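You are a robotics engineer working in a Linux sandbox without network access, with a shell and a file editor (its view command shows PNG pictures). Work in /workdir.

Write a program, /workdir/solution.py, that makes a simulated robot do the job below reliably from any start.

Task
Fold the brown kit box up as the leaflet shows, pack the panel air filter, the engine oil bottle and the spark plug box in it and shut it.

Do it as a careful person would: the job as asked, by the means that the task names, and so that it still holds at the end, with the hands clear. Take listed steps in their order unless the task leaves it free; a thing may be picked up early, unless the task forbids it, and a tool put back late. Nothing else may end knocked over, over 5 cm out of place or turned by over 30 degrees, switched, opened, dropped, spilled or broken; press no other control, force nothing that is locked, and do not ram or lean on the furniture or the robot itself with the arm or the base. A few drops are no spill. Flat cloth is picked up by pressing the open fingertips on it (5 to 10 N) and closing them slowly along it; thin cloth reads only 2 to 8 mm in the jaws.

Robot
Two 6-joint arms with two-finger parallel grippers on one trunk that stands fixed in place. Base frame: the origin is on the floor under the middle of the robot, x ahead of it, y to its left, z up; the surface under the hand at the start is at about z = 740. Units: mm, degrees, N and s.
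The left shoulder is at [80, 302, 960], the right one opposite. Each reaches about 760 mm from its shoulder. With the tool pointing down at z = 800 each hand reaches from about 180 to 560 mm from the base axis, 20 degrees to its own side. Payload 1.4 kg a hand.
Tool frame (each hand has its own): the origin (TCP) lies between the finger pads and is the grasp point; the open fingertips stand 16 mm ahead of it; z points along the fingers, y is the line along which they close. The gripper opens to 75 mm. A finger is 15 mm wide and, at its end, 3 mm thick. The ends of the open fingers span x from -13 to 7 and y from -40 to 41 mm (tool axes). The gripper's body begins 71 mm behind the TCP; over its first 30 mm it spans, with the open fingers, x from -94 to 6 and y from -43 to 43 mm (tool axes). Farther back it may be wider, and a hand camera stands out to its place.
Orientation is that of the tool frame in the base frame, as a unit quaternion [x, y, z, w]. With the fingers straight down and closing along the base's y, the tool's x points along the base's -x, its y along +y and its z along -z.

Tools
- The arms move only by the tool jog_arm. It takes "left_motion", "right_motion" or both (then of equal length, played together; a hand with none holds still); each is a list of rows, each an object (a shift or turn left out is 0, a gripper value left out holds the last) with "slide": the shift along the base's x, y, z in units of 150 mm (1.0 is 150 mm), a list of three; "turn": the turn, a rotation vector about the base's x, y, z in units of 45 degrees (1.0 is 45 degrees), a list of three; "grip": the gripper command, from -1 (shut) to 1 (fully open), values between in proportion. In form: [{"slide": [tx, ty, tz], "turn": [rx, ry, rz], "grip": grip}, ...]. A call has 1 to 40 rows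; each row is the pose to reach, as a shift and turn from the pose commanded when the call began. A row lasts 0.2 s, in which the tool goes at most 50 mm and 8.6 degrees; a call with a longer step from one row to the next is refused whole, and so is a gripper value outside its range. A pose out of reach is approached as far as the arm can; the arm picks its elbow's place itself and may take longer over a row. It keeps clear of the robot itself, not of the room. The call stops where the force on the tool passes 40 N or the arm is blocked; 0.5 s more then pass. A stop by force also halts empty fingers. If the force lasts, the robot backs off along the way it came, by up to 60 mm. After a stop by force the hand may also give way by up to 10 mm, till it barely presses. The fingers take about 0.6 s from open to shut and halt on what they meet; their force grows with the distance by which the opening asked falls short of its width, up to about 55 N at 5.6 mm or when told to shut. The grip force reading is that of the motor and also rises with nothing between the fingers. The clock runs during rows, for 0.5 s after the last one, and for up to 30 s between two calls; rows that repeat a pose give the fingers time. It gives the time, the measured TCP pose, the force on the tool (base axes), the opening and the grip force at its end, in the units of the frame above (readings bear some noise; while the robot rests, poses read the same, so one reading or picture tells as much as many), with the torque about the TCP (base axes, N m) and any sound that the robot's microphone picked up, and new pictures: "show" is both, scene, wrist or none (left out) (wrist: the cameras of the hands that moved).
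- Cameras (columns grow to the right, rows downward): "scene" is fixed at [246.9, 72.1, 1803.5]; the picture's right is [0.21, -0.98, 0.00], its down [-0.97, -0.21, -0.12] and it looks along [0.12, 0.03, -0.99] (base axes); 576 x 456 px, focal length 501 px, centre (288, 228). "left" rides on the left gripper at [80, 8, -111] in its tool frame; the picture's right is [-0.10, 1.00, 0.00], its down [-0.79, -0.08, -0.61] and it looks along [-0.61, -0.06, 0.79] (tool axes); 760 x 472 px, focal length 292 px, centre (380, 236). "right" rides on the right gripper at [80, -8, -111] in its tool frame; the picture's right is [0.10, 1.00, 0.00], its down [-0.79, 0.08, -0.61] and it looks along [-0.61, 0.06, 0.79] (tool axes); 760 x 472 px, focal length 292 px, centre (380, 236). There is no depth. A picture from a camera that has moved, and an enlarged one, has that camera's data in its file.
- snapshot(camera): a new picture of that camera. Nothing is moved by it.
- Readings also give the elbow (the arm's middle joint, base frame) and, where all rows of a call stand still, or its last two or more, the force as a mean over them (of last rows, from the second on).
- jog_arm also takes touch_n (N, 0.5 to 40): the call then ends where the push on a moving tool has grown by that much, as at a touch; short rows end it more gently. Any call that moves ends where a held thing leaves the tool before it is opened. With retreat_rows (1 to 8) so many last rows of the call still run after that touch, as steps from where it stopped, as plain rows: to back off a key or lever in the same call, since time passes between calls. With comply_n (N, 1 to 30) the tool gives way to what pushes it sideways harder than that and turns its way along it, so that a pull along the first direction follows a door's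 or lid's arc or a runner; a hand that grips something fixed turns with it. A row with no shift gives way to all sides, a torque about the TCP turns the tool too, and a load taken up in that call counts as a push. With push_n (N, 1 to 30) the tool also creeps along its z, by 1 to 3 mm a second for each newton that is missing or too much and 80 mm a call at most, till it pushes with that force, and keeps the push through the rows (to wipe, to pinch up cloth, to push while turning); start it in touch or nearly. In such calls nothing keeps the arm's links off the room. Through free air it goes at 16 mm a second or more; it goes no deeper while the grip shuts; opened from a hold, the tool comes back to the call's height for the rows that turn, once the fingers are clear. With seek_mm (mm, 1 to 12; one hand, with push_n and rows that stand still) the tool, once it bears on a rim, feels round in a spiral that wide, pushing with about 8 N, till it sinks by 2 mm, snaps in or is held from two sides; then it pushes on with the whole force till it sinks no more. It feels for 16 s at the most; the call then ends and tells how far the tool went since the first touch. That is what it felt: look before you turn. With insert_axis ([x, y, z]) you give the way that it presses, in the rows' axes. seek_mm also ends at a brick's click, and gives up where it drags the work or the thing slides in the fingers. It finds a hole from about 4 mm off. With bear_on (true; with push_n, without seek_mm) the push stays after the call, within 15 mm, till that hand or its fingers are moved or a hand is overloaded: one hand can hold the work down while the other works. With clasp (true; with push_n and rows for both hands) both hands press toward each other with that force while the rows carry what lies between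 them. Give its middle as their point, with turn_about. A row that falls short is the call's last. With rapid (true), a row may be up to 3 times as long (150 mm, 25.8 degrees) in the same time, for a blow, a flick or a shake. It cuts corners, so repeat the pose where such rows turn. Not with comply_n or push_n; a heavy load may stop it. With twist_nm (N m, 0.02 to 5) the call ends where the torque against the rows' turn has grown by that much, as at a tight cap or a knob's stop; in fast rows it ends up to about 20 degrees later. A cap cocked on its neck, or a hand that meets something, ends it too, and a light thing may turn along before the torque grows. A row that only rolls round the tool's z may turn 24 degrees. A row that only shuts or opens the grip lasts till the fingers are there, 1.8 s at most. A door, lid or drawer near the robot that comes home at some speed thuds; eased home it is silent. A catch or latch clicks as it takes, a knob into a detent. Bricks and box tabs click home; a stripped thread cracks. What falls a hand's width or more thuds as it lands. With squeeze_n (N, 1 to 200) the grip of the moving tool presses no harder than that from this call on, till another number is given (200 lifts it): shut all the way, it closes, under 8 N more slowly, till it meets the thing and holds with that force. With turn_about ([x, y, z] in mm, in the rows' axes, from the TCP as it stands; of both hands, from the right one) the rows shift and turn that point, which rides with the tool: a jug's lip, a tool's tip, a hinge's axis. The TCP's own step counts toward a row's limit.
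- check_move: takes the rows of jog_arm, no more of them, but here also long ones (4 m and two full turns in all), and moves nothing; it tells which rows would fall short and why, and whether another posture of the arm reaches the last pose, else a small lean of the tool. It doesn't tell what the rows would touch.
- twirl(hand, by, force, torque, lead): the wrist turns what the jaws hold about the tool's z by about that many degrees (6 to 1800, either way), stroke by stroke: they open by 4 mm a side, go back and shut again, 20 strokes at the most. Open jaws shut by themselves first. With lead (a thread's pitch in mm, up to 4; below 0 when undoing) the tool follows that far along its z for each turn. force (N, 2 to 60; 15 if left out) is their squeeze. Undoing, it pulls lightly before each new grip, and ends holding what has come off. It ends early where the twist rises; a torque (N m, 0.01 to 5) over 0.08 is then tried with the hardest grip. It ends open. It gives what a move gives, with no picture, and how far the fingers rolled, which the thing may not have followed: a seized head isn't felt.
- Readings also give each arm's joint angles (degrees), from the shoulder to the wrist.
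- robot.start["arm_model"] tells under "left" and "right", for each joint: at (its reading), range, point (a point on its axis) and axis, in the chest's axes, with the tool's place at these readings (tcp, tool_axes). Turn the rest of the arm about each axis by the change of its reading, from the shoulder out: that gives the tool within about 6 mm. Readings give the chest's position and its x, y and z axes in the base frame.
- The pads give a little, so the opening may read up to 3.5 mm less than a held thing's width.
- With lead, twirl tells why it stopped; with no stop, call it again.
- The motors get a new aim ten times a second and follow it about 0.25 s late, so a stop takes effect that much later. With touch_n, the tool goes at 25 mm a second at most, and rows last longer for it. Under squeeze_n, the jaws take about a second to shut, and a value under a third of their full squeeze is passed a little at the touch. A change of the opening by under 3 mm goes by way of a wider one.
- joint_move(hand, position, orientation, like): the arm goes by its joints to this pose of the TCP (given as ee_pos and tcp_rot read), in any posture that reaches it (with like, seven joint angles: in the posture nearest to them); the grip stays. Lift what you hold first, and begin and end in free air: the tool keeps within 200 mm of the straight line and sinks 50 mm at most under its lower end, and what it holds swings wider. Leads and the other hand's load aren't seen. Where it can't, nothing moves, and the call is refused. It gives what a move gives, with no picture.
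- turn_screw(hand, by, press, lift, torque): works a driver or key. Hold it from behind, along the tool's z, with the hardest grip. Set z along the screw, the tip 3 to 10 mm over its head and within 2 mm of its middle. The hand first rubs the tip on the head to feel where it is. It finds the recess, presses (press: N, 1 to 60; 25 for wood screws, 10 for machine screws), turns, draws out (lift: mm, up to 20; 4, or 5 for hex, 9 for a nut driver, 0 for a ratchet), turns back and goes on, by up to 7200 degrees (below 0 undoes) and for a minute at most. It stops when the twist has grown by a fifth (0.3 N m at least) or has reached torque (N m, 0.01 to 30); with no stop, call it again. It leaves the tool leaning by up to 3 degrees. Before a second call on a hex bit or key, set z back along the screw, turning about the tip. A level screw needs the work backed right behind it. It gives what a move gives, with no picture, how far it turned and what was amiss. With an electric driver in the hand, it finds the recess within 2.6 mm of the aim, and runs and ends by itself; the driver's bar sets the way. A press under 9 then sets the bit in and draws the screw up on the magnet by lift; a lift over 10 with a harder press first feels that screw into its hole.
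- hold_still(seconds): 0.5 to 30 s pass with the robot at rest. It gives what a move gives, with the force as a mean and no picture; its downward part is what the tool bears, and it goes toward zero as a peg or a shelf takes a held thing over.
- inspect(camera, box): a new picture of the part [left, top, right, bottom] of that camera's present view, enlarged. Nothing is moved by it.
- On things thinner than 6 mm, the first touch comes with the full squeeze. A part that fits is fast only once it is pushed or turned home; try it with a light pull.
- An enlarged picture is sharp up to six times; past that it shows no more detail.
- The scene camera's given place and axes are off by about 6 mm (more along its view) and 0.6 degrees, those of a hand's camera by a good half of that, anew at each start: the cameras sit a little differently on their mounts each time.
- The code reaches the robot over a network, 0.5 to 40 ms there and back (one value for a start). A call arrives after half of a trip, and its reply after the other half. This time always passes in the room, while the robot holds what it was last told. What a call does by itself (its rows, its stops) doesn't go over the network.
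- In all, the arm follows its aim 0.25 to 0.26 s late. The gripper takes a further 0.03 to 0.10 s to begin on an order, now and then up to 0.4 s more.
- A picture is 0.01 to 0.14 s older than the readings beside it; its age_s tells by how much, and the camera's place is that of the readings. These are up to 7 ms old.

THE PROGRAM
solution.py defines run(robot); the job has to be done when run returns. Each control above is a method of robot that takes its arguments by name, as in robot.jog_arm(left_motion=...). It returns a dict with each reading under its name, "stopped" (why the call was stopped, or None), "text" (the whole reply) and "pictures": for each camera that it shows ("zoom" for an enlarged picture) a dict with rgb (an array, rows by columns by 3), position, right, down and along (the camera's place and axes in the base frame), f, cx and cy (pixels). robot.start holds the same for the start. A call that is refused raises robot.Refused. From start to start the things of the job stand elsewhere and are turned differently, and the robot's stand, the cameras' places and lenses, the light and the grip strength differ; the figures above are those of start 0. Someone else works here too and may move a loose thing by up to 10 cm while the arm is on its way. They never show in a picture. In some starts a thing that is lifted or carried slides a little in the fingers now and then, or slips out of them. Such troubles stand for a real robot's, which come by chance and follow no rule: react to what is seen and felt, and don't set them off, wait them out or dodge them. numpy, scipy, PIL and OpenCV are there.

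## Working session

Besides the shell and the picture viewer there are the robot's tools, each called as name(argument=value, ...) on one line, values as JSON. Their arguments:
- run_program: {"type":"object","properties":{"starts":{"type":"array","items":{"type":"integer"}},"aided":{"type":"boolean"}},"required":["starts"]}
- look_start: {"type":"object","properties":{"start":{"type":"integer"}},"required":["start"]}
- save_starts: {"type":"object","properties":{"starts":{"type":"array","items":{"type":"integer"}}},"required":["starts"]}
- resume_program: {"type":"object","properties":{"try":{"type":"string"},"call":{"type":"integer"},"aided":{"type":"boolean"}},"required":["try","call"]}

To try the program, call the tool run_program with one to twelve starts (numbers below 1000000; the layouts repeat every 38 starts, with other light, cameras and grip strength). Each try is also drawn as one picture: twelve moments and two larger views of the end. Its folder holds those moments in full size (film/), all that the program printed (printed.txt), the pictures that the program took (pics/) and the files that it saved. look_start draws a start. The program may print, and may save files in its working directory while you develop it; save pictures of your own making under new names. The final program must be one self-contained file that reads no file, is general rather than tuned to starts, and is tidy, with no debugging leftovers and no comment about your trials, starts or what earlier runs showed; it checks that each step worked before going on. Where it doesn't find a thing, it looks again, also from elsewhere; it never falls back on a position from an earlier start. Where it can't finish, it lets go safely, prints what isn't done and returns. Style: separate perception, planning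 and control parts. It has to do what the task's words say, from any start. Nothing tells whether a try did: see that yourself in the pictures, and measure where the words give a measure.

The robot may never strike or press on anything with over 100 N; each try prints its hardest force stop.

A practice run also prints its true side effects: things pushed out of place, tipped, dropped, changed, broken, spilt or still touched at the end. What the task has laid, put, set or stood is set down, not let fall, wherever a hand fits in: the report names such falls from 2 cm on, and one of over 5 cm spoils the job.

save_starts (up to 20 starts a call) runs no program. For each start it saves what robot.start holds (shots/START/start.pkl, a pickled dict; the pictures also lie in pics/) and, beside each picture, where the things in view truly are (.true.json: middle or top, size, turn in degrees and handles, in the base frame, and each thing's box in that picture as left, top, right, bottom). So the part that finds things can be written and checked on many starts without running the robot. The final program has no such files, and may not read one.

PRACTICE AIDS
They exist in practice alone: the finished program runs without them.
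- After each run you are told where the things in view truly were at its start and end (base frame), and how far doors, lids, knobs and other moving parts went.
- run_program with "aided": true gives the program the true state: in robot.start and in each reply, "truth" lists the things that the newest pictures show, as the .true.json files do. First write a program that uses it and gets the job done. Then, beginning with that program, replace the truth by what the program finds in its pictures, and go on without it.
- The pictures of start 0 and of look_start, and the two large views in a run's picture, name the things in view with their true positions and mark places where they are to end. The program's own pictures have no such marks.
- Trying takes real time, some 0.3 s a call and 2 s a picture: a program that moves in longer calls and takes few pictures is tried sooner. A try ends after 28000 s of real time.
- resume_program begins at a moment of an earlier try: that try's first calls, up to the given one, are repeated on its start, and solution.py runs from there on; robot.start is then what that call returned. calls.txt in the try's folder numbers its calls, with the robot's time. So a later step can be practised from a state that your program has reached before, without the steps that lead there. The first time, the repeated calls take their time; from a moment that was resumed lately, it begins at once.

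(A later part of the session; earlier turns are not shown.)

```bash
cd /workdir; ls; ls -la src dev; wc -l src/* dev/*; cat mk; cat lg
```

```text
dev
dev_old1
lg
mk
pics
runs
shots
solution.py
src
start0
tmp
dev:
total 168
drwxr-xr-x  2 agent agent  4096 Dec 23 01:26 .
drwxr-xr-x 10 agent agent  4096 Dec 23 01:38 ..
-rw-r--r--  1 agent agent  1867 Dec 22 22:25 box.py
-rw-r--r--  1 agent agent 13914 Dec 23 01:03 core.py
-rw-r--r--  1 agent agent   823 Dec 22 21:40 e1.py
-rw-r--r--  1 agent agent  1360 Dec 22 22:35 e10.py
-rw-r--r--  1 agent agent  1508 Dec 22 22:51 e11.py
-rw-r--r--  1 agent agent  1301 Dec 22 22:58 e12.py
-rw-r--r--  1 agent agent  1094 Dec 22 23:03 e13.py
-rw-r--r--  1 agent agent  1379 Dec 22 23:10 e14.py
-rw-r--r--  1 agent agent   695 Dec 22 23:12 e15.py
-rw-r--r--  1 agent agent   219 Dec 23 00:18 e16.py
-rw-r--r--  1 agent agent   753 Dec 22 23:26 e17.py
-rw-r--r--  1 agent agent   198 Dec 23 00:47 e18.py
-rw-r--r--  1 agent agent   176 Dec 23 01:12 e19.py
-rw-r--r--  1 agent agent   954 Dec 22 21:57 e2.py
-rw-r--r--  1 agent agent   269 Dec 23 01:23 e20.py
-rw-r--r--  1 agent agent   178 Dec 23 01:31 e21.py
-rw-r--r--  1 agent agent   723 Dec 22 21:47 e3.py
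-rw-r--r--  1 agent agent  1442 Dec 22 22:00 e4.py
-rw-r--r--  1 agent agent  1146 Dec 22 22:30 e5.py
-rw-r--r--  1 agent agent   909 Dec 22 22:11 e6.py
-rw-r--r--  1 agent agent  1566 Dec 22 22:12 e7.py
-rw-r--r--  1 agent agent  1313 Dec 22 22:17 e8.py
-rw-r--r--  1 agent agent  1187 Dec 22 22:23 e9.py
-rw-r--r--  1 agent agent  1327 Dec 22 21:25 e_cal.py
-rw-r--r--  1 agent agent  1923 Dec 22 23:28 fake.py
-rw-r--r--  1 agent agent  3038 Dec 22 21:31 flat.py
-rw-r--r--  1 agent agent  5423 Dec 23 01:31 geom.py
-rw-r--r--  1 agent agent  6570 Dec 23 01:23 harness.py
-rw-r--r--  1 agent agent  3391 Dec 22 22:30 kin.py
-rw-r--r--  1 agent agent 22394 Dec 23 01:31 skills.py

src:
total 60
drwxr-xr-x  2 agent agent  4096 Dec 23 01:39 .
drwxr-xr-x 10 agent agent  4096 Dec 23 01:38 ..
-rw-r--r--  1 agent agent  2394 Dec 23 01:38 a_geometry.py
-rw-r--r--  1 agent agent  6406 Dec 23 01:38 b_arm.py
-rw-r--r--  1 agent agent  3631 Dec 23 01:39 c_box.py
-rw-r--r--  1 agent agent 10022 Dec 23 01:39 d_see.py
-rw-r--r--  1 agent agent  9124 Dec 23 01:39 f_plan.py
-rw-r--r--  1 agent agent 12138 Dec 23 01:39 g_control.py
   104 src/a_geometry.py
   138 src/b_arm.py
    82 src/c_box.py
   195 src/d_see.py
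   184 src/f_plan.py
   239 src/g_control.py
    39 dev/box.py
   310 dev/core.py
    16 dev/e1.py
    25 dev/e10.py
    23 dev/e11.py
    17 dev/e12.py
    19 dev/e13.py
    24 dev/e14.py
    13 dev/e15.py
     6 dev/e16.py
    12 dev/e17.py
     6 dev/e18.py
     6 dev/e19.py
    20 dev/e2.py
     8 dev/e20.py
     6 dev/e21.py
    10 dev/e3.py
    32 dev/e4.py
    19 dev/e5.py
    15 dev/e6.py
    31 dev/e7.py
    25 dev/e8.py
    23 dev/e9.py
    29 dev/e_cal.py
    29 dev/fake.py
    48 dev/flat.py
    82 dev/geom.py
   107 dev/harness.py
   116 dev/kin.py
   508 dev/skills.py
  2566 total
#!/bin/bash
cd /workdir; cat dev/kin.py dev/flat.py dev/box.py dev/core.py dev/skills.py dev/geom.py dev/harness.py "$@" > solution.py; python3 -c "import solution"
python3 dev/fake.py 2>&1 | tail -${N:-12}
#!/bin/bash
cd /workdir; rm -f tmp/a.png; d=${1:-$(ls -d runs/* | tail -1)}; echo $d; cut -c1-260 $d/log.txt | tail -${N:-70}
python3 - <<E
import glob,cv2,numpy as np
F=sorted(glob.glob('$d/s_*.png'))[-12:]
if F:
    I=[cv2.putText(cv2.imread(f),f.split('/s_')[1][:-4],(5,20),0,.7,(0,255,255),2) for f in F];w=max(i.shape[1] for i in I)
    I=[np.pad(i,((0,0),(0,w-i.shape[1]),(0,0))) for i in I];n=3 if w<700 else 1 if len(I)<4 else 2
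    n=min(n,len(I));I+=[I[0]*0]*(-len(I)%n);M=np.vstack([np.hstack(I[k:k+n]) for k in range(0,len(I),n)])
    s=min(1,1300/M.shape[1],1000/M.shape[0]);cv2.imwrite('tmp/a.png',cv2.resize(M,None,fx=s,fy=s,interpolation=cv2.INTER_AREA))
E
```

```bash
cd /workdir; cat src/a_geometry.py src/b_arm.py src/c_box.py
```

```text
"""Folds the kit box from its flat blank, packs the three service parts and shuts the lid.

The parts below are: models (geometry, arm, box), perception, planning, control (arms, skills) and the job.
Units are mm, degrees, N and s. A pose is a 4 x 4 matrix, in the base frame unless something else is said.
"""
import itertools
import re
from typing import NamedTuple

import cv2
import numpy as np
from scipy.optimize import least_squares
from scipy.spatial.transform import Rotation

# ======================================================================================================
# Models: geometry
# ======================================================================================================

EX, EY, EZ = np.eye(3)
TABLE = 740.0


def sin(degrees):
    return np.sin(np.radians(degrees))


def cos(degrees):
    return np.cos(np.radians(degrees))


def unit(v):
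    return v / (np.linalg.norm(v, axis=-1, keepdims=True) + 1e-9)


def rotvec(v):
    return cv2.Rodrigues(np.asarray(v, float))[0]


def rot(axis, degrees):
    return rotvec(np.asarray(axis, float) * np.radians(degrees))


def log_rot(R):
    return Rotation.from_matrix(R).as_rotvec()


def pose(R=np.eye(3), place=(0, 0, 0)):
    T = np.eye(4)
    T[:3, :3], T[:3, 3] = R, place
    return T


def inv(T):
    return pose(T[:3, :3].T, -T[:3, :3].T @ T[:3, 3])


def apply(T, points):
    return np.asarray(points, float) @ T[:3, :3].T + T[:3, 3]


def hinge(point, axis, degrees):
    R = rot(axis, degrees)
    return pose(R, point - R @ np.asarray(point, float))


def planar(x, y, yaw, z=0.0):
    return pose(rot(EZ, yaw), [x, y, z])


def yaw_of(T):
    return np.degrees(np.arctan2(T[1, 0], T[0, 0]))


def raised(T, height):
    return pose(place=height * EZ) @ T


def drawn_back(T, distance):
    return T @ pose(place=-distance * EZ)


def small_pose(x):
    return pose(rotvec(np.radians(x[3:6])), x[:3])


def pose_gap(A, B):
    """The shift and the turn from A to B, in A's axes."""
    D = inv(A) @ B
    return np.r_[D[:3, 3], np.degrees(log_rot(D[:3, :3]))]


def apart(A, B):
    """The distance and the angle between two poses."""
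    return np.linalg.norm(pose_gap(A, B).reshape(2, 3), axis=1)


def blend(A, B, t):
    return A @ small_pose(t * pose_gap(A, B))


def at_height(points, z=0.0):
    return np.concatenate([points, np.full(np.shape(points)[:-1] + (1,), z)], axis=-1)


# ======================================================================================================
# Models: the arms
# ======================================================================================================

HANDS = ("left", "right")
SIDE = {"left": 1.0, "right": -1.0}
SHOULDER = {hand: np.array([60, 300 * s, 960]) for hand, s in SIDE.items()}
DOWN = np.diag([-1.0, 1.0, -1.0])
TIP = (0, 0, 16)
JOINT_LOW = np.array([-148, -88, 25, -88, 2, -110.0])
JOINT_HIGH = np.array([173, 118, 175, 88, 178, 110.0])
JOINT_ZERO = np.array([0, 0, 90, 0, 90, 0.0])
JOINT_POINTS = np.array([[0, 0, 0], [20, 0, 0], [20, 0, 264], [265, 0, 324], [339, 0, 324], [374.3, 0, 324]])
LINK_MASSES = ((1, 1.5, (20, 0, 132)), (2, 1.0, (140, 0, 318)), (3, 0.47, (320, 0, 360)),
               (4, 0.4, (342, 0, 326)), (5, 0.7, (420, 0, 320)))
MOTOR_GIVE = np.array([0.17, 0.15, 0.11, 3.4, 4.3, 4.8])  # degrees per N m, seen in the readings
LINK_GIVE = np.array([0.12, 0.03, 0.10, 0.35, 0.4, 0.45])  # degrees per N m, not seen in them
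DEAD_BAND = np.array([0.08, 0.18, 0.16, 0.3, 0.33, 0.35])  # degrees by which friction holds a joint back
HAND_CORNERS = np.array([(x, y * s, z) for s in (1, -1) for x, y, z in (
    (6, 0, 16), (6, 45, -55), (-94, 45, -55), (-94, 45, -101), (6, 45, -101), (97, 22, -104), (97, 22, -134),
    (-10, 35, -190))], float)


def other(hand):
    return HANDS[hand == "left"]


def tool_at(R, place, point=TIP):
    """The pose of the tool, turned by R, that brings one of its points to a place."""
    return pose(R, np.asarray(place, float) - R @ np.asarray(point, float))


def joint_axes(hand):
    return np.array([-SIDE[hand] * EZ, EY, EY, EY, SIDE[hand] * EZ, -SIDE[hand] * EX])


def link_poses(hand, q):
    turns = map(hinge, JOINT_POINTS + SHOULDER[hand], joint_axes(hand), q - JOINT_ZERO)
    return list(itertools.accumulate(turns, np.matmul))


def forward(hand, q):
    return link_poses(hand, q)[-1] @ pose(np.c_[-EZ, EY, EX], SHOULDER[hand] + [505.3, 0, 280])


def inverse(hand, T):
    """The joint angles for a pose of the tool, or None where it is out of reach."""
    s = SIDE[hand]
    wrist = apply(T, [-44, 0, -166.3]) - SHOULDER[hand]
    heading = np.degrees(np.arctan2(wrist[1], wrist[0]))
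    R = rot(EZ, -heading) @ T[:3, :3]
    swing = np.degrees(np.arcsin(np.clip(R[1, 2], -1, 1)))
    pitch = np.degrees(np.arctan2(-R[2, 2], R[0, 2]))
    rest = rot(EZ, -swing) @ rot(EY, -pitch) @ R
    roll = np.degrees(np.arctan2(rest[2, 1], rest[1, 1]))
    out, up = np.hypot(wrist[0], wrist[1]) - 20 - 74 * cos(pitch), wrist[2] + 74 * sin(pitch)
    upper, fore, span = 264.0, np.hypot(245, 60), np.hypot(out, up)
    if not abs(upper - fore) < span < upper + fore:
        return None
    lean = np.degrees(np.arctan2(out, up) - np.arccos((upper**2 + span**2 - fore**2) / (2 * upper * span)))
    elbow = np.degrees(np.arccos((span**2 - upper**2 - fore**2) / (2 * upper * fore)) + np.arctan2(60, 245))
    return np.array([-s * heading, lean, elbow, pitch - lean - elbow + 90, 90 + s * swing, -s * roll])


def joint_lines(hand, links):
    points = [apply(link, point) for link, point in zip(links, JOINT_POINTS + SHOULDER[hand])]
    return np.array(points), np.array([link[:3, :3] @ axis for link, axis in zip(links, joint_axes(hand))])


def joint_torques(hand, q, wrench):
    """The joint torques (N m) that match a force and a torque (N mm) at the TCP."""
    points, axes = joint_lines(hand, link_poses(hand, q))
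    return np.c_[np.cross(axes, forward(hand, q)[:3, 3] - points), axes] @ wrench / 1000


def gravity_torques(hand, q):
    links = link_poses(hand, q)
    points, axes = joint_lines(hand, links)
    torques, borne, moment = np.zeros(6), 0.0, np.zeros(3)
    for j, mass, centre in LINK_MASSES[::-1]:
        borne += mass
        moment += mass * apply(links[j], SHOULDER[hand] + centre)
        lever = moment - borne * points[j]
        torques[j] = 9.81e-3 * (lever[0] * axes[j, 1] - lever[1] * axes[j, 0])
    return torques


class ArmModel:
    """Where an arm's tool and camera truly are for given motor readings, learnt from views of the blank.

    The parameters are the shoulder's pose, the joints' offsets, the camera's mount and the joints' sag.
    """
    MEAN = np.r_[np.zeros(18), 0, 0.02, 0.06, 0.4, 0.3, 0]
    SPREAD = np.r_[20, 20, 10, 1, 1, 0.3, 2, 1, 1, 4, 4, 4, 4, 4, 6, 0.35, 0.35, 0.35, 0.01, 0.02, 0.04, 0.1, 0.2, 0.01]
    PLAY = np.array([0, 0, 0, 0.08, 0.08, 0])
    VIEW_NOISE = np.array([0.5, 0.5, 0.4, 0.12, 0.12, 0.12])

    def __init__(self, hand, given_mount):
        self.hand, self.given_mount = hand, given_mount
        self.set(self.MEAN)

    def set(self, x):
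        foot = pose(place=SHOULDER[self.hand] - 40 * EZ)
        self.x, self.offsets, self.sag = x, x[6:12], x[18:]
        self.base = foot @ small_pose(x[:6]) @ inv(foot)
        self.mount = self.given_mount @ small_pose(x[12:18])

    def bend(self, torques):
        return self.offsets + self.sag * torques + self.PLAY * np.tanh(torques / 0.03)

    def tool(self, q, torques=None):
        torques = gravity_torques(self.hand, q) if torques is None else torques
        return self.base @ forward(self.hand, q + self.bend(torques))

    def joints(self, T):
        q = inverse(self.hand, inv(self.base) @ T)
        return None if q is None else q - self.bend(gravity_torques(self.hand, q - self.offsets))

    def reaches(self, T, margin=5):
        """Whether a pose lies within the joints' ranges and keeps the hand off the robot's own base plate."""
        q = inverse(self.hand, inv(self.base) @ T)
        if q is None or min(*(q - self.offsets - JOINT_LOW), *(JOINT_HIGH - q + self.offsets)) < margin:
            return False
        corners = apply(T, HAND_CORNERS)
        return np.hypot((corners[:, 0] - 150).clip(0), (abs(corners[:, 2] - 830) - 45).clip(0)).min() > 25

    def learn(self, views):
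        """Fits the parameters to pairs of joint readings and measured camera poses."""
        loads = [gravity_torques(self.hand, q) for q, _ in views]

        def misfit(x):
            self.set(x)
            gaps = [pose_gap(self.tool(q, load), camera @ inv(self.mount)) for (q, camera), load in zip(views, loads)]
            return np.r_[np.ravel(gaps / self.VIEW_NOISE), (x - self.MEAN) / self.SPREAD]

        self.set(least_squares(misfit, self.x + 1e-3, method="lm", x_scale=self.SPREAD).x)


# ======================================================================================================
# Models: the box and the parts
# ======================================================================================================
# The box's frame lies in the middle of its floor, x toward its right wall and y toward the lid.

CARD = 2.8
WALL, LID, TUCK = 58.0, 114.5, 52.3


class Panel(NamedTuple):
    parent: str
    crease: tuple
    axis: np.ndarray
    outline: np.ndarray


def mirrored(half):
    return np.array(half + [(-x, y) for x, y in half[::-1]], float)


def build_panels():
    notched = [(4, -107), (9.7, -112.3), (11.2, -117.4), (90, -117.4), (90, -59)]
    rounded = [(77.8, 231.5), (77.8, 262), (75.8, 270), (70.3, 278), (63.7, 282.2), (56, 283.8)]
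    panels = {"floor": Panel("", (0, 0, 0), EX, mirrored([(93.2, -59), (93.2, 59)])),
              "front": Panel("floor", (0, -59, 0), -EX, mirrored(notched)),
              "back": Panel("floor", (0, 59, 0), EX, mirrored([(90, 59), (90, 117)])),
              "lid": Panel("back", (0, 117, 0), EX, mirrored([(82, 117), (82, 231.5)])),
              "tuck": Panel("lid", (0, 231.5, 0), EX, mirrored(rounded))}
    ear = [(90, 62.7), (141.4, 62.7), (145.3, 66.4), (145.3, 99.4), (120, 113.4), (90, 115.3)]
    wing = [(82, 120.3), (91, 121.8), (98.5, 125.4), (107, 132.4), (115.6, 142.3), (123.2, 154), (131.3, 168.5),
            (131.3, 208.4), (82, 226)]
    for side, s in (("left ", -1), ("right ", 1)):
        for name, parent, x, outline in (
                ("front ear", "front", 90, [(x, -y) for x, y in ear[::-1]]),
                ("back ear", "back", 90, ear),
                ("wing", "lid", 82, wing),
                ("outer", "floor", 93.2, [(93.2, -60.7), (151.2, -60.7), (151.2, 60.7), (93.2, 60.7)]),
                ("rim", side + "outer", 151.2, [(151.2, -56.6), (158, -56.6), (158, 56.6), (151.2, 56.6)]),
                ("inner", side + "rim", 158, [(158, -56.6), (214.9, -53.4), (214.9, 53.4), (158, 56.6)])):
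            panels[side + name] = Panel(parent, (s * x, 0, 0), -s * EY, (np.array(outline, float) * [s, 1])[::s])
    return panels


def build_outline():
    """The cut edge of the flat blank."""
    flank = [(90.5, -117.4), (91.5, -115.3), (120, -113.4), (145.3, -99.4), (145.3, -66.4), (141.4, -62.7),
             (100, -62.7), (100, -60.7), (152.6, -60.7), (152.6, -56.6), (214.9, -53.4), (214.9, -43),
             (218, -40.5), (218, -22), (214.9, -19)]
    return mirrored([(4, -107), (9.7, -112.3), (11.2, -117.4)] + flank + [(x, -y) for x, y in flank[::-1]]
                    + [(83, 117.6)] + PANELS["right wing"].outline.tolist() + [(82.9, 232.3)]
                    + PANELS["tuck"].outline[:6].tolist())


PANELS = build_panels()
OUTLINE = build_outline()


def panel_poses(box, folds):
    """The pose of each panel, given the angle of each crease; a panel keeps its coordinates of the flat blank."""
    poses = {}
    for name, panel in PANELS.items():
        poses[name] = poses.get(panel.parent, box) @ hinge(panel.crease, panel.axis, folds.get(name, 0))
    return poses


def panel_corners(box, folds):
    return [apply(T, at_height(PANELS[name].outline)) for name, T in panel_poses(box, folds).items()]


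class Part(NamedTuple):
    """A thing to pack: the size of its coloured body, the length of its cap, and its place to the left in the box."""
    name: str
    size: tuple
    cap: float
    slot: float


PARTS = (Part("panel air filter", (72, 48, 20), 0, 44),
         Part("engine oil bottle", (70, 44, 24), 18, -46),
         Part("spark plug box", (85, 24, 24), 0, -2))
```

```bash
cd /workdir; cat src/d_see.py
```

```text
# ======================================================================================================
# Perception: pictures, the flat blank, the parts and the table
# ======================================================================================================

# Ranges of log(red / green) and log(blue / green), counted from the table's own colour.
TINTS = {"table": ((-0.25, 0.25), (-0.16, 0.2)), "card": ((0.42, 0.95), (-0.7, -0.13)),
         "white": ((0.25, 0.65), (-0.12, 0.2)), "panel air filter": ((1.0, 4), (-1.2, 0)),
         "engine oil bottle": ((-3, 0.05), (-1.2, -0.19)), "spark plug box": ((0.3, 1.0), (-5, -0.8))}
CELL = 4.0
GRID = np.dstack(np.meshgrid(np.arange(-150, 1100, CELL), np.arange(-800, 800, CELL)))


class Picture:
    """A picture with its camera's pose. Taking colours relative to the table removes the camera's colour cast."""

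    def __init__(self, data, camera):
        self.camera, self.f, self.centre = camera, data["f"], np.array([data["cx"], data["cy"]]) - 0.5
        self.light = np.log(cv2.GaussianBlur(data["rgb"].astype("f4"), (0, 0), 0.7) + 4)
        chroma = self.light[..., ::2] - self.light[..., 1:2]
        teal = (chroma[..., 0] < -0.15) & (abs(chroma[..., 1]) < 0.3) & (self.light[..., 1] > 4.2)
        self.tint = chroma - (np.median(chroma[teal], axis=0) if teal.mean() > 0.02 else np.float32([-0.42, -0.03]))
        self.masks = {}

    def mask(self, name):
        if name not in self.masks:
            low, high = np.transpose(TINTS[name])
            self.masks[name] = ((cv2.inRange(self.tint, low, high) > 0) & (self.light.max(2) > 3.7)).astype("f4")
        return self.masks[name]

    def project(self, points):
        seen = apply(inv(self.camera), points)
        return seen[..., :2] / np.maximum(seen[..., 2:], 1) * self.f + self.centre

    def on_plane(self, pixels, z):
        rays = at_height((pixels - self.centre) / self.f, 1) @ self.camera[:3, :3].T
        return self.camera[:3, 3] + rays * (z - self.camera[2, 3]) / np.minimum(rays[..., 2:], -1e-3)

    def scale(self, points):
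        """Pixels per mm at these points."""
        return self.f / np.maximum(apply(inv(self.camera), points)[..., 2], 30)

    def from_above(self, name):
        return sample(self.mask(name), self.project(at_height(GRID, TABLE + CARD)))


def sample(image, pixels):
    return cv2.remap(image, pixels.clip(-9, 9999).astype("f4"), None, cv2.INTER_LINEAR)


def camera_pose(data):
    u, _, vt = np.linalg.svd(np.c_[data["right"], data["down"], data["along"]])
    return pose(u @ vt, data["position"])


def edge_samples(polygon, step):
    """Evenly spaced points on a polygon's edges, with the outward normals."""
    points, normals = [], []
    for a, b in zip(polygon, np.roll(polygon, -1, 0)):
        count = int(np.linalg.norm(b - a) / step + 0.25)
        points += [a + (k + 0.5) / count * (b - a) for k in range(count)]
        normals += [unit((b - a)[::-1] * [1, -1])] * count
    return np.array(points), np.array(normals)


def search_blank(picture, yaws):
    """The rough pose of the flat blank: its outline is matched with the table as seen from above."""
    seen = 1.3 * picture.from_above("card") - 0.7 * picture.from_above("table") - 0.3
    half, found = int(320 / CELL), []
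    for yaw in yaws:
        shape = np.zeros((2 * half + 1, 2 * half + 1), "f4")
        cv2.fillPoly(shape, [np.int32(16 * (OUTLINE @ rot(EZ, yaw)[:2, :2].T / CELL + half))], 1, shift=4)
        template = 2 * shape - cv2.dilate(shape, np.ones((11, 11), "u1"))
        _, score, _, (column, row) = cv2.minMaxLoc(cv2.matchTemplate(seen, template, cv2.TM_CCORR))
        found.append((score, *GRID[row + half, column + half], yaw))
    return planar(*max(found)[1:], TABLE + CARD / 2)


def match_outline(picture, blank, reach):
    """Points of the blank's cut edge, the pixels within reach where card meets table, and weighted normals."""
    points, normals = edge_samples(OUTLINE, 6)
    points, normals = apply(blank, at_height(points, CARD / 2)), at_height(normals) @ blank[:3, :3].T
    pixels = picture.project(points)
    across = unit(picture.project(points + np.cross(EZ, normals)) - pixels)[:, ::-1] * [-1, 1]
    steps = np.arange(-reach - 5, reach + 5.1, 0.5)
    lines = pixels[:, None] + steps[:, None] * across[:, None]
    drop = -np.gradient(np.exp(sample(picture.light, lines)[..., 0]), axis=1)
    card, table = (sample(picture.mask(name), lines) > 0.7 for name in ("card", "table"))
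    score = drop * (np.roll(card, 6, 1) & np.roll(table, -9, 1) & (abs(steps) <= reach)) / (1 + (steps / reach) ** 2)
    rows, best = np.arange(len(points)), score.argmax(1).clip(1, len(steps) - 2)
    before, peak, after = (drop[rows, best + k] for k in (-1, 0, 1))
    offsets = steps[best] + 0.5 * np.clip((before - after) / (2 * (before - 2 * peak + after) - 1e-6), -1, 1)
    eye = picture.camera[:3, 3] - points
    cut_face = ((eye * normals).sum(1) / eye[:, 2]).clip(0, 3) * CARD * picture.scale(points)
    good = score[rows, best] > 2
    return points[good], (pixels + offsets[:, None] * across)[good], (across / (1 + cut_face[:, None]))[good]


def fit_blank(picture, blank, reaches):
    """Refines the blank's place on the table; None where too little of its edge is seen."""
    for reach in reaches:
        points, pixels, normals = match_outline(picture, blank, reach)
        if len(points) < 60:
            return None
        points = apply(inv(blank), points)
        fit = least_squares(lambda x: ((picture.project(apply(blank @ planar(*x), points)) - pixels) * normals).sum(1),
                            np.zeros(3), loss="cauchy", f_scale=reach / 6)
        blank = blank @ planar(*fit.x)
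    return blank


def fit_camera(picture, blank, reaches, spread=(100, 100, 100, 20, 20, 20)):
    """The pose of the camera that sees the blank as the picture shows it; None where the outline doesn't fit."""
    guess, x = picture.camera, np.zeros(6)

    def misfit(x):
        picture.camera = guess @ small_pose(x)
        return np.r_[((picture.project(points) - pixels) * normals).sum(1), x / spread * reach / 8]

    for reach in reaches:
        points, pixels, normals = match_outline(picture, blank, reach)
        if len(points) < 50:
            return None
        x = least_squares(misfit, x, loss="cauchy", f_scale=reach / 8, x_scale=spread).x
    return picture.camera if np.median(abs(misfit(x))) < 0.6 else None


def fit_part(picture, pixels, size, level):
    """Lays a block of this size on a level so that its outline fits these pixels. Gives the misfit and its pose."""
    directions = np.array([(cos(a), sin(a)) for a in range(0, 360, 15)]).T
    corners = np.array(list(itertools.product((-0.5, 0.5), (-0.5, 0.5), (0.1, 1)))) * size
    extent = (pixels @ directions).max(0) + 0.5
    centre, sides, yaw = cv2.minAreaRect(picture.on_plane(pixels, level + size[2] / 2)[:, :2].astype("f4"))
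    scale = picture.scale([*centre, level])

    def misfit(x):
        return ((picture.project(apply(planar(*x, level), corners)) @ directions).max(0) - extent) / scale

    fits = [least_squares(misfit, [*centre, yaw + turn], method="lm") for turn in (0, 90)]
    best = min(fits, key=lambda fit: fit.cost)
    return np.sqrt(np.mean(best.fun**2)), planar(*best.x, level)


class Sighting(NamedTuple):
    """A part as it lies: the pose of the middle of its underside, x along its length, and its size."""
    misfit: float
    pose: np.ndarray
    size: np.ndarray

    def corners(self, margin=0.0):
        square = np.array([(-1, -1), (1, -1), (1, 1), (-1, 1)])
        return apply(self.pose, at_height(square * (self.size[:2] / 2 + margin)))


def find_part(picture, part, level=TABLE):
    """The best sighting of a part that lies flat or on its edge, or None."""
    mask = cv2.morphologyEx(picture.mask(part.name), cv2.MORPH_OPEN, np.ones((2, 2), "u1")) * picture.mask(part.name)
    _, labels, stats, _ = cv2.connectedComponentsWithStats(cv2.dilate(mask.astype("u1"), np.ones((7, 7), "u1")))
    length, width, height = part.size
    found = []
    for label in 1 + np.argsort(-stats[1:, cv2.CC_STAT_AREA])[:4]:
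        pixels = cv2.convexHull(cv2.findNonZero(mask * (labels == label))).reshape(-1, 2)
        for size, doubt in (((length, width, height), 0), ((length, height, width), 1.5)):
            misfit, T = fit_part(picture, pixels, size, level)
            ends = [[(s * (length / 2 + x), 0, 0.7 * size[2]) for x in range(6, 18)] for s in (1, -1)]
            white = sample(picture.mask("white"), picture.project(apply(T, ends))).mean(1)
            T = T @ planar(np.sign(white[0] - white[1]) * part.cap / 2, 0, 0)
            if misfit < 4.5 and np.hypot(*T[:2, 3]) < 950:
                found.append(Sighting(misfit + doubt, T, np.add(size, [part.cap, 0, 0])))
    return min(found, key=lambda sighting: sighting.misfit, default=None)


def footprint(points, margin=0.0):
    """The cells of the table's grid that lie within a margin of the convex hull of some points."""
    cells = np.zeros(GRID.shape[:2], "u1")
    cv2.fillPoly(cells, [cv2.convexHull(np.int32((np.asarray(points)[:, :2] - GRID[0, 0]) / CELL + 0.5))], 1)
    return distance_from(cells) <= margin


def distance_from(cells):
    return CELL * cv2.distanceTransform(np.uint8(cells == 0), cv2.DIST_L2, 5)


def on_grid(values, points):
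    return sample(values, (np.atleast_2d(points)[None, :, :2] - GRID[0, 0]) / CELL)[0]


def map_table(pictures, things):
    """The cells where the table is bare, or would be without the given things (each an array of points)."""
    bare = np.uint8(sum(picture.from_above("table") > 0.5 for picture in pictures) > 0)
    _, labels, stats, _ = cv2.connectedComponentsWithStats(cv2.medianBlur(bare, 5))
    bare = (labels > 0) & (stats[labels, cv2.CC_STAT_AREA] > 0.1 * stats[1:, cv2.CC_STAT_AREA].max())
    covered = np.any([footprint(points, 25) for points in things], axis=0)
    return cv2.medianBlur(np.uint8(footprint(GRID[bare]) & (bare | covered)), 7) > 0
```

```bash
cd /workdir; cat src/f_plan.py src/g_control.py
```

```text
# ======================================================================================================
# Planning: aims, places to work at, and grasps
# ======================================================================================================

class Aim:
    """A pose of the tool, the force that a point of it is to exert there, and the opening of the fingers."""

    def __init__(self, T, force=(0, 0, 0), point=TIP, opening=None):
        self.T, self.opening = T, opening
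        self.wrench = np.r_[force, np.cross(T[:3, :3] @ np.asarray(point, float), force)]

    def toward(self, end, t):
        opening = self.opening if end.opening is None else self.opening + t * (end.opening - self.opening)
        between = Aim(blend(self.T, end.T, t), opening=float(np.clip(opening, 0, 75)))
        between.wrench = self.wrench + t * (end.wrench - self.wrench)
        return between

    def rows_to(self, end, step):
        (distance, angle), load = apart(self.T, end.T), np.linalg.norm((end.wrench - self.wrench)[:3])
        return int(np.ceil(max((distance + 2 * load) / step, angle / min(7.0, step) + load / 8, 0.1)))


class Side:
    """One hand's view of the box: u away from the robot, v toward that hand's side, z up from the floor's creases."""

    def __init__(self, box, hand):
        yaw = yaw_of(box)
        self.hand, self.sign = hand, SIDE[hand]
        self.axes, self.centre = rot(EZ, yaw - 90 * round(yaw / 90)), box[:3, 3]

    def vector(self, v):
        return self.axes @ np.multiply(v, [1, self.sign, 1])

    def point(self, place):
        return self.centre + self.vector(place)

    def stance(self, pitch=0, lean=0, turn=0, roll=0, nod=0):
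        """Pitch and nod point the fingers away from the robot, lean points them inward, roll is about them."""
        s = -self.sign
        tilt = rot(EY, -nod) @ rot(EX, s * lean) @ rot(EY, -pitch)
        return self.axes @ rot(EZ, s * turn) @ tilt @ rot(EZ, s * roll) @ DOWN

    def aim(self, place, stance, point=TIP, force=(0, 0, 0), opening=None):
        point = np.multiply(point, [1, self.sign, 1])
        return Aim(tool_at(self.stance(*stance), self.point(place), point), self.vector(force), point, opening)


REST = {hand: Side(pose(), hand).aim((235, 445, 950), (22, 22)).T for hand in HANDS}


def viewing_pose(model, target, tilt, turn=0, roll=0, height=110):
    """A pose within reach from which the hand's camera has a target in view beyond the fingertips."""
    away = np.subtract(target, SHOULDER[model.hand])
    heading = np.degrees(np.arctan2(away[1], away[0]))
    for share, back in itertools.product((1, 0.7, 0.4, 0), range(0, 260, 10)):
        R = rot(EZ, heading + share * turn) @ rot(EY, -tilt) @ rot(EZ, share * (roll - turn)) @ DOWN
        T = tool_at(R, target - back * rot(EZ, heading)[:, 0], (-26, 0, 170))
        T[2, 3] = max(T[2, 3], TABLE + height)
        if model.reaches(T, 8):
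            return T
    return REST[model.hand]


class Bench(NamedTuple):
    """The two poses of the box: crosswise, with the lid to the right, and facing, with the lid away from the robot."""
    crosswise: np.ndarray
    facing: np.ndarray


def plan_bench(table):
    """Puts the box as near the arms' best distance as it can be with its floor on the table and its flaps free."""
    room = distance_from(~table)

    def cost(x):
        under_floor, beyond = on_grid(room, [(x, 0)]), on_grid(room, [(x + 190, y) for y in (-40, 40)])
        return abs(x - 410) + 3 * max(0, 95 - under_floor.min()) + 6 * max(0, 42 - beyond.min())

    x = min(range(370, 465, 5), key=cost)
    return Bench(planar(x, 0, 180, TABLE + CARD / 2), planar(max(x - 10, 425), 0, -90, TABLE + CARD / 2))


# Inner corners of the blank's outline, each with the direction that leads out of it.
NOOKS = {"notch": ((0, -112), (0, -1)), "front ear": ((151, -67), (0.7, -0.7)), "back ear": ((151, 67), (0.7, 0.7)),
         "wing": ((108, 124), (0.92, 0.4)), "tuck": ((88, 230), (0.8, 0.6))}
NOOK_PAIRS = (("front ear", "back ear"), ("front ear", "tuck"), ("front ear", "wing"), ("notch", "tuck"))


def slide_stations(blank, goal):
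    middle = planar(0, 55, 0)
    return [blend(blank @ middle, goal @ middle, t) @ inv(middle) for t in np.linspace(0, 1, 13)]


def nook_poses(blank, nooks, gap, height=0):
    """Poses with each hand's shut fingertips on the table, a gap out of its nook."""
    poses = {}
    for hand, (corner, way_out) in nooks.items():
        place = apply(blank, [*(corner + gap * way_out), height - CARD / 2])
        tilt = np.clip((np.hypot(*(place - SHOULDER[hand])[:2]) - 420) / 4.5, 0, 50)
        poses[hand] = tool_at(rot(EY, -tilt) @ rot(EZ, -90 * SIDE[hand]) @ DOWN, place + 1.5 * sin(tilt) * EZ)
    return poses


def plan_slide(models, blank, goal, pairs):
    """The two nooks by which the fingertips get the blank farthest toward the goal, and its poses on that way."""
    best, plan = 0, None
    for (first, second), mirror, hands in itertools.product(pairs, (1, -1), (HANDS, HANDS[::-1])):
        nooks = dict(zip(hands, (np.array(NOOKS[first]) * [mirror, 1], np.array(NOOKS[second]) * [-mirror, 1])))
        way, skew = [], 0
        for station in slide_stations(blank, goal):
            poses = nook_poses(station, nooks, 12, 45)
            across = unit(poses["left"][:3, 3] - poses["right"][:3, 3])[1]
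            if across < 0.55 or not all(models[hand].reaches(T) for hand, T in poses.items()):
                break
            way, skew = way + [station], max(skew, 1 - across)
        score = len(way) - skew - 0.3 * (first == "notch" or second == "wing")
        if len(way) > 1 and score > best:
            best, plan = score, (nooks, way)
    return plan


PACKING_PITCH = 25


def hold_on_part(pitch, offset=0):
    """The tool's pose in a part's frame: fingers across its width, their tips just above its underside."""
    return tool_at(rot(EY, -pitch) @ DOWN, [offset, 0, 4.5 + 6 * abs(sin(pitch))])


def plan_grasps(models, lying, pitches):
    """Yields each hand that can pick a part up, the part's frame that it takes it in, and its hold on it."""
    hands = HANDS if lying[1, 3] > 0 else HANDS[::-1]
    frames = sorted((lying, lying @ planar(0, 0, 180)), key=lambda T: -T[0, 0])
    for pitch, hand, frame in itertools.product(pitches, hands, frames):
        hold = hold_on_part(pitch, 15 * (pitch < 0))
        if all(models[hand].reaches(raised(frame @ hold, height)) for height in (0, 60)):
            yield hand, frame, hold


def busy_cells(blank, bench):
    """The part of the table that the blank and the hands sweep while the box is folded."""
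    x = bench.crosswise[0, 3], bench.facing[0, 3]
    areas = [footprint([(u, v) for u in (x[0] - 140, max(x) + 70) for v in (-470, 400)]),
             footprint([(u, 0) for u in x], 240)]
    areas += [footprint(apply(station, at_height(OUTLINE)), 30) for station in slide_stations(blank, bench.crosswise)]
    return np.any(areas, axis=0)


def plan_parking(models, sighting, taken):
    """A grasp and a place off the taken cells to lay a part down, from where it can be packed later."""
    room, best, plan = distance_from(taken), -np.inf, None
    for hand, frame, hold in plan_grasps(models, sighting.pose, (PACKING_PITCH, 35, 12, 45, 0, -12)):
        for reach, heading in itertools.product(range(380, 575, 15), range(-20, 60, 4)):
            place = SHOULDER[hand] + reach * rot(EZ, SIDE[hand] * heading)[:, 0]
            spot = planar(place[0], place[1], SIDE[hand] * heading / 2, TABLE)
            score = min(on_grid(room, apply(spot, [(-22, 0, 0), (22, 0, 0)])).min(), 50) - 0.02 * apart(frame, spot)[0]
            if score > best + 1 and all(models[hand].reaches(raised(spot @ hold, z), 8) for z in (0, 60)):
                best, plan = score, (hand, frame, hold, spot)
    return plan


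def plan_pull(models, sighting):
    """The hand and the path of its shut fingertips that draw a part nearer from behind, or None."""
    centre = sighting.pose[:3, 3]
    hand = HANDS[int(centre[1] < 0)]
    away = (centre - SHOULDER[hand]) * [1, 1, 0]
    heading = rot(EZ, np.degrees(np.arctan2(away[1], away[0])))
    behind = np.min((sighting.size[:2] / 2 + 4) / (abs(sighting.pose[:2, :2].T @ heading[:2, 0]) + 1e-6))
    stroke = np.clip(np.linalg.norm(away) - 470, 40, 170)
    for pitch in range(25, 61, 5):
        R = heading @ rot(EY, -pitch) @ rot(EZ, -SIDE[hand] * np.interp(pitch, (40, 60), (0, 55))) @ DOWN
        start = behind + 8 + 14 * sin(pitch) / cos(pitch)
        path = [tool_at(R, centre + heading @ [along, 0, z])
                for along, z in ((start - 20, 60), (start, 30), (start, 12), (start - stroke, 12), (start - stroke + 15, 60))]
        if all(models[hand].reaches(T, 3) for T in path):
            return hand, path
    return None


def slot_pose(box, part, size):
    """Where a part is set down in the box. Those at the walls are tipped inward, so the fingers clear the rim."""
    tip = 10 * np.sign(part.slot) * (abs(part.slot) > 20)
    return box @ planar(-part.slot, 2, 90, CARD / 2) @ hinge([0, -np.sign(tip) * size[1] / 2, 0], EX, tip)


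# ======================================================================================================
# Control: moving the arms and looking
# ======================================================================================================

class Mishap(Exception):
    """A step could not go on as planned."""


class Arms:
    """Moves the soft arms along paths of aims, making up for their sag, their friction and the forces asked."""

    def __init__(self, robot):
        self.robot, self.reply, self.clicks = robot, robot.start, 0
        self.model, self.command, self.goal, self.lead = {}, {}, {}, {}
        for hand in HANDS:
            self.model[hand] = ArmModel(hand, inv(self.reading(hand)) @ camera_pose(robot.start["pictures"][hand]))
            self.rebase(hand, 75)

    def reading(self, hand):
        return pose(Rotation.from_quat(self.reply[hand + "_tcp_rot"]).as_matrix(), self.reply[hand + "_ee_pos"])

    def joints(self, hand):
        q = inverse(hand, self.reading(hand))
        return np.delete(self.reply[hand + "_joint angles"], 2) if q is None else q

    def force(self, hand):
        return np.array(self.reply.get(hand + "_mean force", self.reply[hand + "_wrist_force"]))

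    def opening(self, hand):
        return self.reply[hand + "_opening"]

    def where(self, hand):
        return self.model[hand].tool(self.joints(hand))

    def rebase(self, hand, opening):
        """Starts afresh from where the arm has come to rest."""
        self.command[hand], self.goal[hand] = self.reading(hand), Aim(self.where(hand), opening=opening)
        self.lead[hand] = self.joints(hand), np.zeros(6)

    def order(self, hand, aim):
        """The pose to command so that the tool gets to its aim."""
        q = self.model[hand].joints(aim.T)
        if q is None:
            raise Mishap(f"a place is out of the {hand} hand's reach")
        before, lead = self.lead[hand]
        lead = np.clip(lead + 2 * (q - before), -DEAD_BAND, DEAD_BAND)
        self.lead[hand] = q, lead
        return forward(hand, q + lead + joint_torques(hand, q, aim.wrench) * (MOTOR_GIVE + LINK_GIVE))

    def call(self, control, **arguments):
        try:
            self.reply = control(**arguments)
        except self.robot.Refused as refusal:
            raise Mishap(refusal) from refusal
        self.clicks += str(self.reply.get("heard")).count("click")
        return self.reply["stopped"]

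    def swing(self, hand, T):
        """A long move through free air."""
        command, opening = self.order(hand, Aim(T)), self.goal[hand].opening
        stop = self.call(self.robot.joint_move, hand=hand, position=command[:3, 3].tolist(),
                         orientation=Rotation.from_matrix(command[:3, :3]).as_quat().tolist(),
                         like=np.insert(self.lead[hand][0], 2, 0).tolist())
        if stop:
            self.rebase(hand, opening)
            raise Mishap(stop)
        self.command[hand], self.goal[hand] = command, Aim(T, opening=opening)

    def rest(self):
        for hand in HANDS:
            if apart(self.goal[hand].T, REST[hand]).max() > 0.1:
                self.swing(hand, REST[hand])

    def move(self, paths, speed=150.0, settle=0, carrying=False):
        """Moves each hand through its aim or list of aims; the lists of two hands are played in step."""
        rows = self.interpolate(paths, min(speed / 5, 42))
        rows = {hand: aims + aims[-1:] * settle for hand, aims in rows.items()}
        while all(rows.values()):
            done, stop = self.play({hand: aims[:40] for hand, aims in rows.items()})
            rows = {hand: aims[done:] for hand, aims in rows.items()}
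            if stop:
                for hand, aims in rows.items():
                    self.rebase(hand, self.goal[hand].opening)
                    aims[:0] = [self.goal[hand].toward(aim, t) for aim in aims[:1] for t in (0.25, 0.5, 0.75)]
                if carrying or "left the tool" not in stop:
                    raise Mishap(stop)

    def interpolate(self, paths, step):
        rows = {hand: [self.goal[hand]] for hand in paths}
        for aims in zip(*(path if isinstance(path, list) else [path] for path in paths.values())):
            legs = [(done[-1], aim if isinstance(aim, Aim) else Aim(aim)) for done, aim in zip(rows.values(), aims)]
            count = max(start.rows_to(end, step) for start, end in legs)
            for done, (start, end) in zip(rows.values(), legs):
                done += [start.toward(end, (k + 1) / count) for k in range(count)]
        return {hand: done[1:] for hand, done in rows.items()}

    def play(self, rows):
        """One call of jog_arm. Gives the number of rows done and why it stopped, if it did."""
        orders = {hand: [self.order(hand, aim) for aim in aims] for hand, aims in rows.items()}
        motions = {hand + "_motion": [{"slide": ((T - self.command[hand])[:3, 3] / 150).tolist(),
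                                       "turn": (log_rot((T @ inv(self.command[hand]))[:3, :3]) * 4 / np.pi).tolist(),
                                       "grip": aim.opening / 37.5 - 1} for T, aim in zip(orders[hand], aims)]
                   for hand, aims in rows.items()}
        stop = self.call(self.robot.jog_arm, **motions)
        last_row = re.search(r"row (\d+)", stop or "")
        for hand, aims in rows.items():
            done = int(last_row[1]) if last_row else len(aims)
            self.command[hand], self.goal[hand] = orders[hand][done - 1], aims[done - 1]
        return done, stop or next((key for key in self.reply if "out of reach" in key), None)

    def grip(self, hand, opening, squeeze=200):
        stop = self.call(self.robot.jog_arm, squeeze_n=squeeze, **{hand + "_motion": [{"grip": opening / 37.5 - 1}]})
        self.goal[hand].opening = opening
        if stop:
            self.rebase(hand, opening)

    def wait(self, seconds):
        self.call(self.robot.hold_still, seconds=seconds)

    def feel_table(self, poses):
        """Lowers the fingertips from just above the given poses; tells how much higher than there the table is."""
        self.move({hand: raised(T, 3) for hand, T in poses.items()}, speed=40)
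        free, levels = {hand: self.force(hand)[2] for hand in poses}, {}
        for depth in (2.5, 4.5, 7):
            feeling = [hand for hand in poses if hand not in levels]
            if feeling:
                self.move({hand: raised(poses[hand], -depth) for hand in feeling}, speed=20)
            for hand in feeling:
                push, height = self.force(hand)[2] - free[hand], self.where(hand)[2, 3] - poses[hand][2, 3]
                if push > 3.5 or height + depth > 1.8 or depth == 7:
                    levels[hand] = height + 0.08 * push
        return levels

    def withdraw(self):
        """Lets go of whatever the hands hold and takes them back the way their fingers point."""
        for hand in HANDS:
            if apart(self.goal[hand].T, REST[hand]).max() > 0.1:
                for retreat in (lambda T: T, lambda T: raised(drawn_back(T, 50), 10), lambda T: raised(T, 90)):
                    try:
                        self.move({hand: Aim(retreat(self.where(hand)), opening=min(self.opening(hand) + 10, 75))},
                                  speed=80, settle=1)
                    except Mishap as mishap:
                        print(f"While the {hand} hand withdrew: {mishap}")
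        self.rest()


class World:
    """What is known of the box, the parts and the table, and the looks that keep it up to date."""
    CALIBRATION_VIEWS = ((15, 0, 0), (15, 0, 70), (15, 0, -70), (30, 50, 0), (30, -50, 30), (40, 0, 90), (40, 0, -90))

    def __init__(self, robot):
        self.robot, self.arms = robot, Arms(robot)
        self.lenses = {name: (data["f"], np.array([data["cx"], data["cy"]]))
                       for name, data in robot.start["pictures"].items()}
        self.scene = camera_pose(robot.start["pictures"]["scene"])
        self.box, self.folds, self.table, self.bench = None, dict.fromkeys(PANELS, 0.0), None, None
        self.parts = {}

    def camera(self, name):
        return self.scene if name == "scene" else self.arms.where(name) @ self.arms.model[name].mount

    def snapshot(self, name):
        return Picture(self.robot.snapshot(camera=name)["pictures"][name], self.camera(name))

    def zoom(self, name, points):
        """An enlarged picture that takes in the given points."""
        camera, (f, centre) = self.camera(name), self.lenses[name]
        seen = apply(inv(camera), points)
        pixels = seen[:, :2] / np.maximum(seen[:, 2:], 1) * f + centre
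        low = np.clip(pixels.min(0) - 12, 0, 2 * centre - 40)
        high = np.clip(pixels.max(0) + 12, low + 40, 2 * centre)
        reply = self.robot.inspect(camera=name, box=np.r_[low, high].astype(int).tolist())
        return Picture(reply["pictures"]["zoom"], camera)

    def locate_blank(self):
        self.arms.rest()
        for name in ("scene", *HANDS):
            blank = search_blank(self.snapshot(name), range(0, 360, 4))
            picture = self.zoom("scene", apply(blank, at_height(OUTLINE)))
            blank = fit_blank(picture, blank, (25, 12, 8, 4))
            if blank is not None:
                return blank, picture
        raise Mishap("the flat blank isn't seen")

    def calibrate(self):
        """Uses the flat blank as a gauge for the scene camera and both arms. Tells whether it lay still."""
        self.box, picture = self.locate_blank()
        scene = fit_camera(picture, self.box, (6, 3), spread=(6, 6, 12, 0.6, 0.6, 0.6))
        self.scene = self.scene if scene is None else scene
        for hand in HANDS:
            self.calibrate_arm(hand)
        return apart(self.box, self.locate_blank()[0]).max() < 1.5

    def calibrate_arm(self, hand):
        model, views = self.arms.model[hand], []
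        for view in self.CALIBRATION_VIEWS + (None,):
            self.arms.swing(hand, viewing_pose(model, apply(self.box, [0, 40, 0]), *view) if view else REST[hand])
            self.arms.wait(0.7)
            picture = self.snapshot(hand)
            if not views:
                rough = search_blank(picture, yaw_of(self.box) + np.arange(-12, 13, 3))
                picture.camera = self.box @ inv(rough) @ picture.camera
            camera = fit_camera(picture, self.box, (40, 25, 12, 6, 3) if view else (6, 3))
            if camera is not None:
                views.append((self.arms.joints(hand), camera))
                model.learn(views)
        if len(views) < 5:
            raise Mishap(f"the {hand} camera saw too little of the blank")

    def look(self, expected):
        """Clears the view and measures the box, starting from the folds that are expected."""
        self.arms.rest()
        folds = {**self.folds, **expected}
        corners = np.concatenate(panel_corners(self.box, folds) + panel_corners(self.box, self.folds))
        pictures = [self.zoom(name, corners) for name in ("scene", *HANDS)]
        self.box, self.folds = fit_box(pictures, self.box, self.folds, expected)

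    def survey(self, parts):
        """Finds these parts from above, and with the hands' cameras where that fails."""
        self.arms.rest()
        halves = [self.zoom("scene", at_height([(x, y * s) for x in (200, 800) for y in (-90, 620)], TABLE))
                  for s in (1, -1)]
        for part in parts:
            sightings = filter(None, (find_part(picture, part) for picture in halves))
            self.parts[part] = min(sightings, key=lambda seen: seen.misfit, default=None) or self.seek(part)

    def seek(self, part):
        for hand in HANDS[::-1] if part.slot < -20 else HANDS:
            for x, y in ((350, 330), (600, 330), (480, 60), (480, 560)):
                self.arms.swing(hand, viewing_pose(self.arms.model[hand], [x, y * SIDE[hand], TABLE], 20, height=270))
                sighting = find_part(self.snapshot(hand), part)
                if sighting:
                    break
            self.arms.rest()
            if sighting:
                return sighting
        raise Mishap(f"the {part.name} isn't seen")
```

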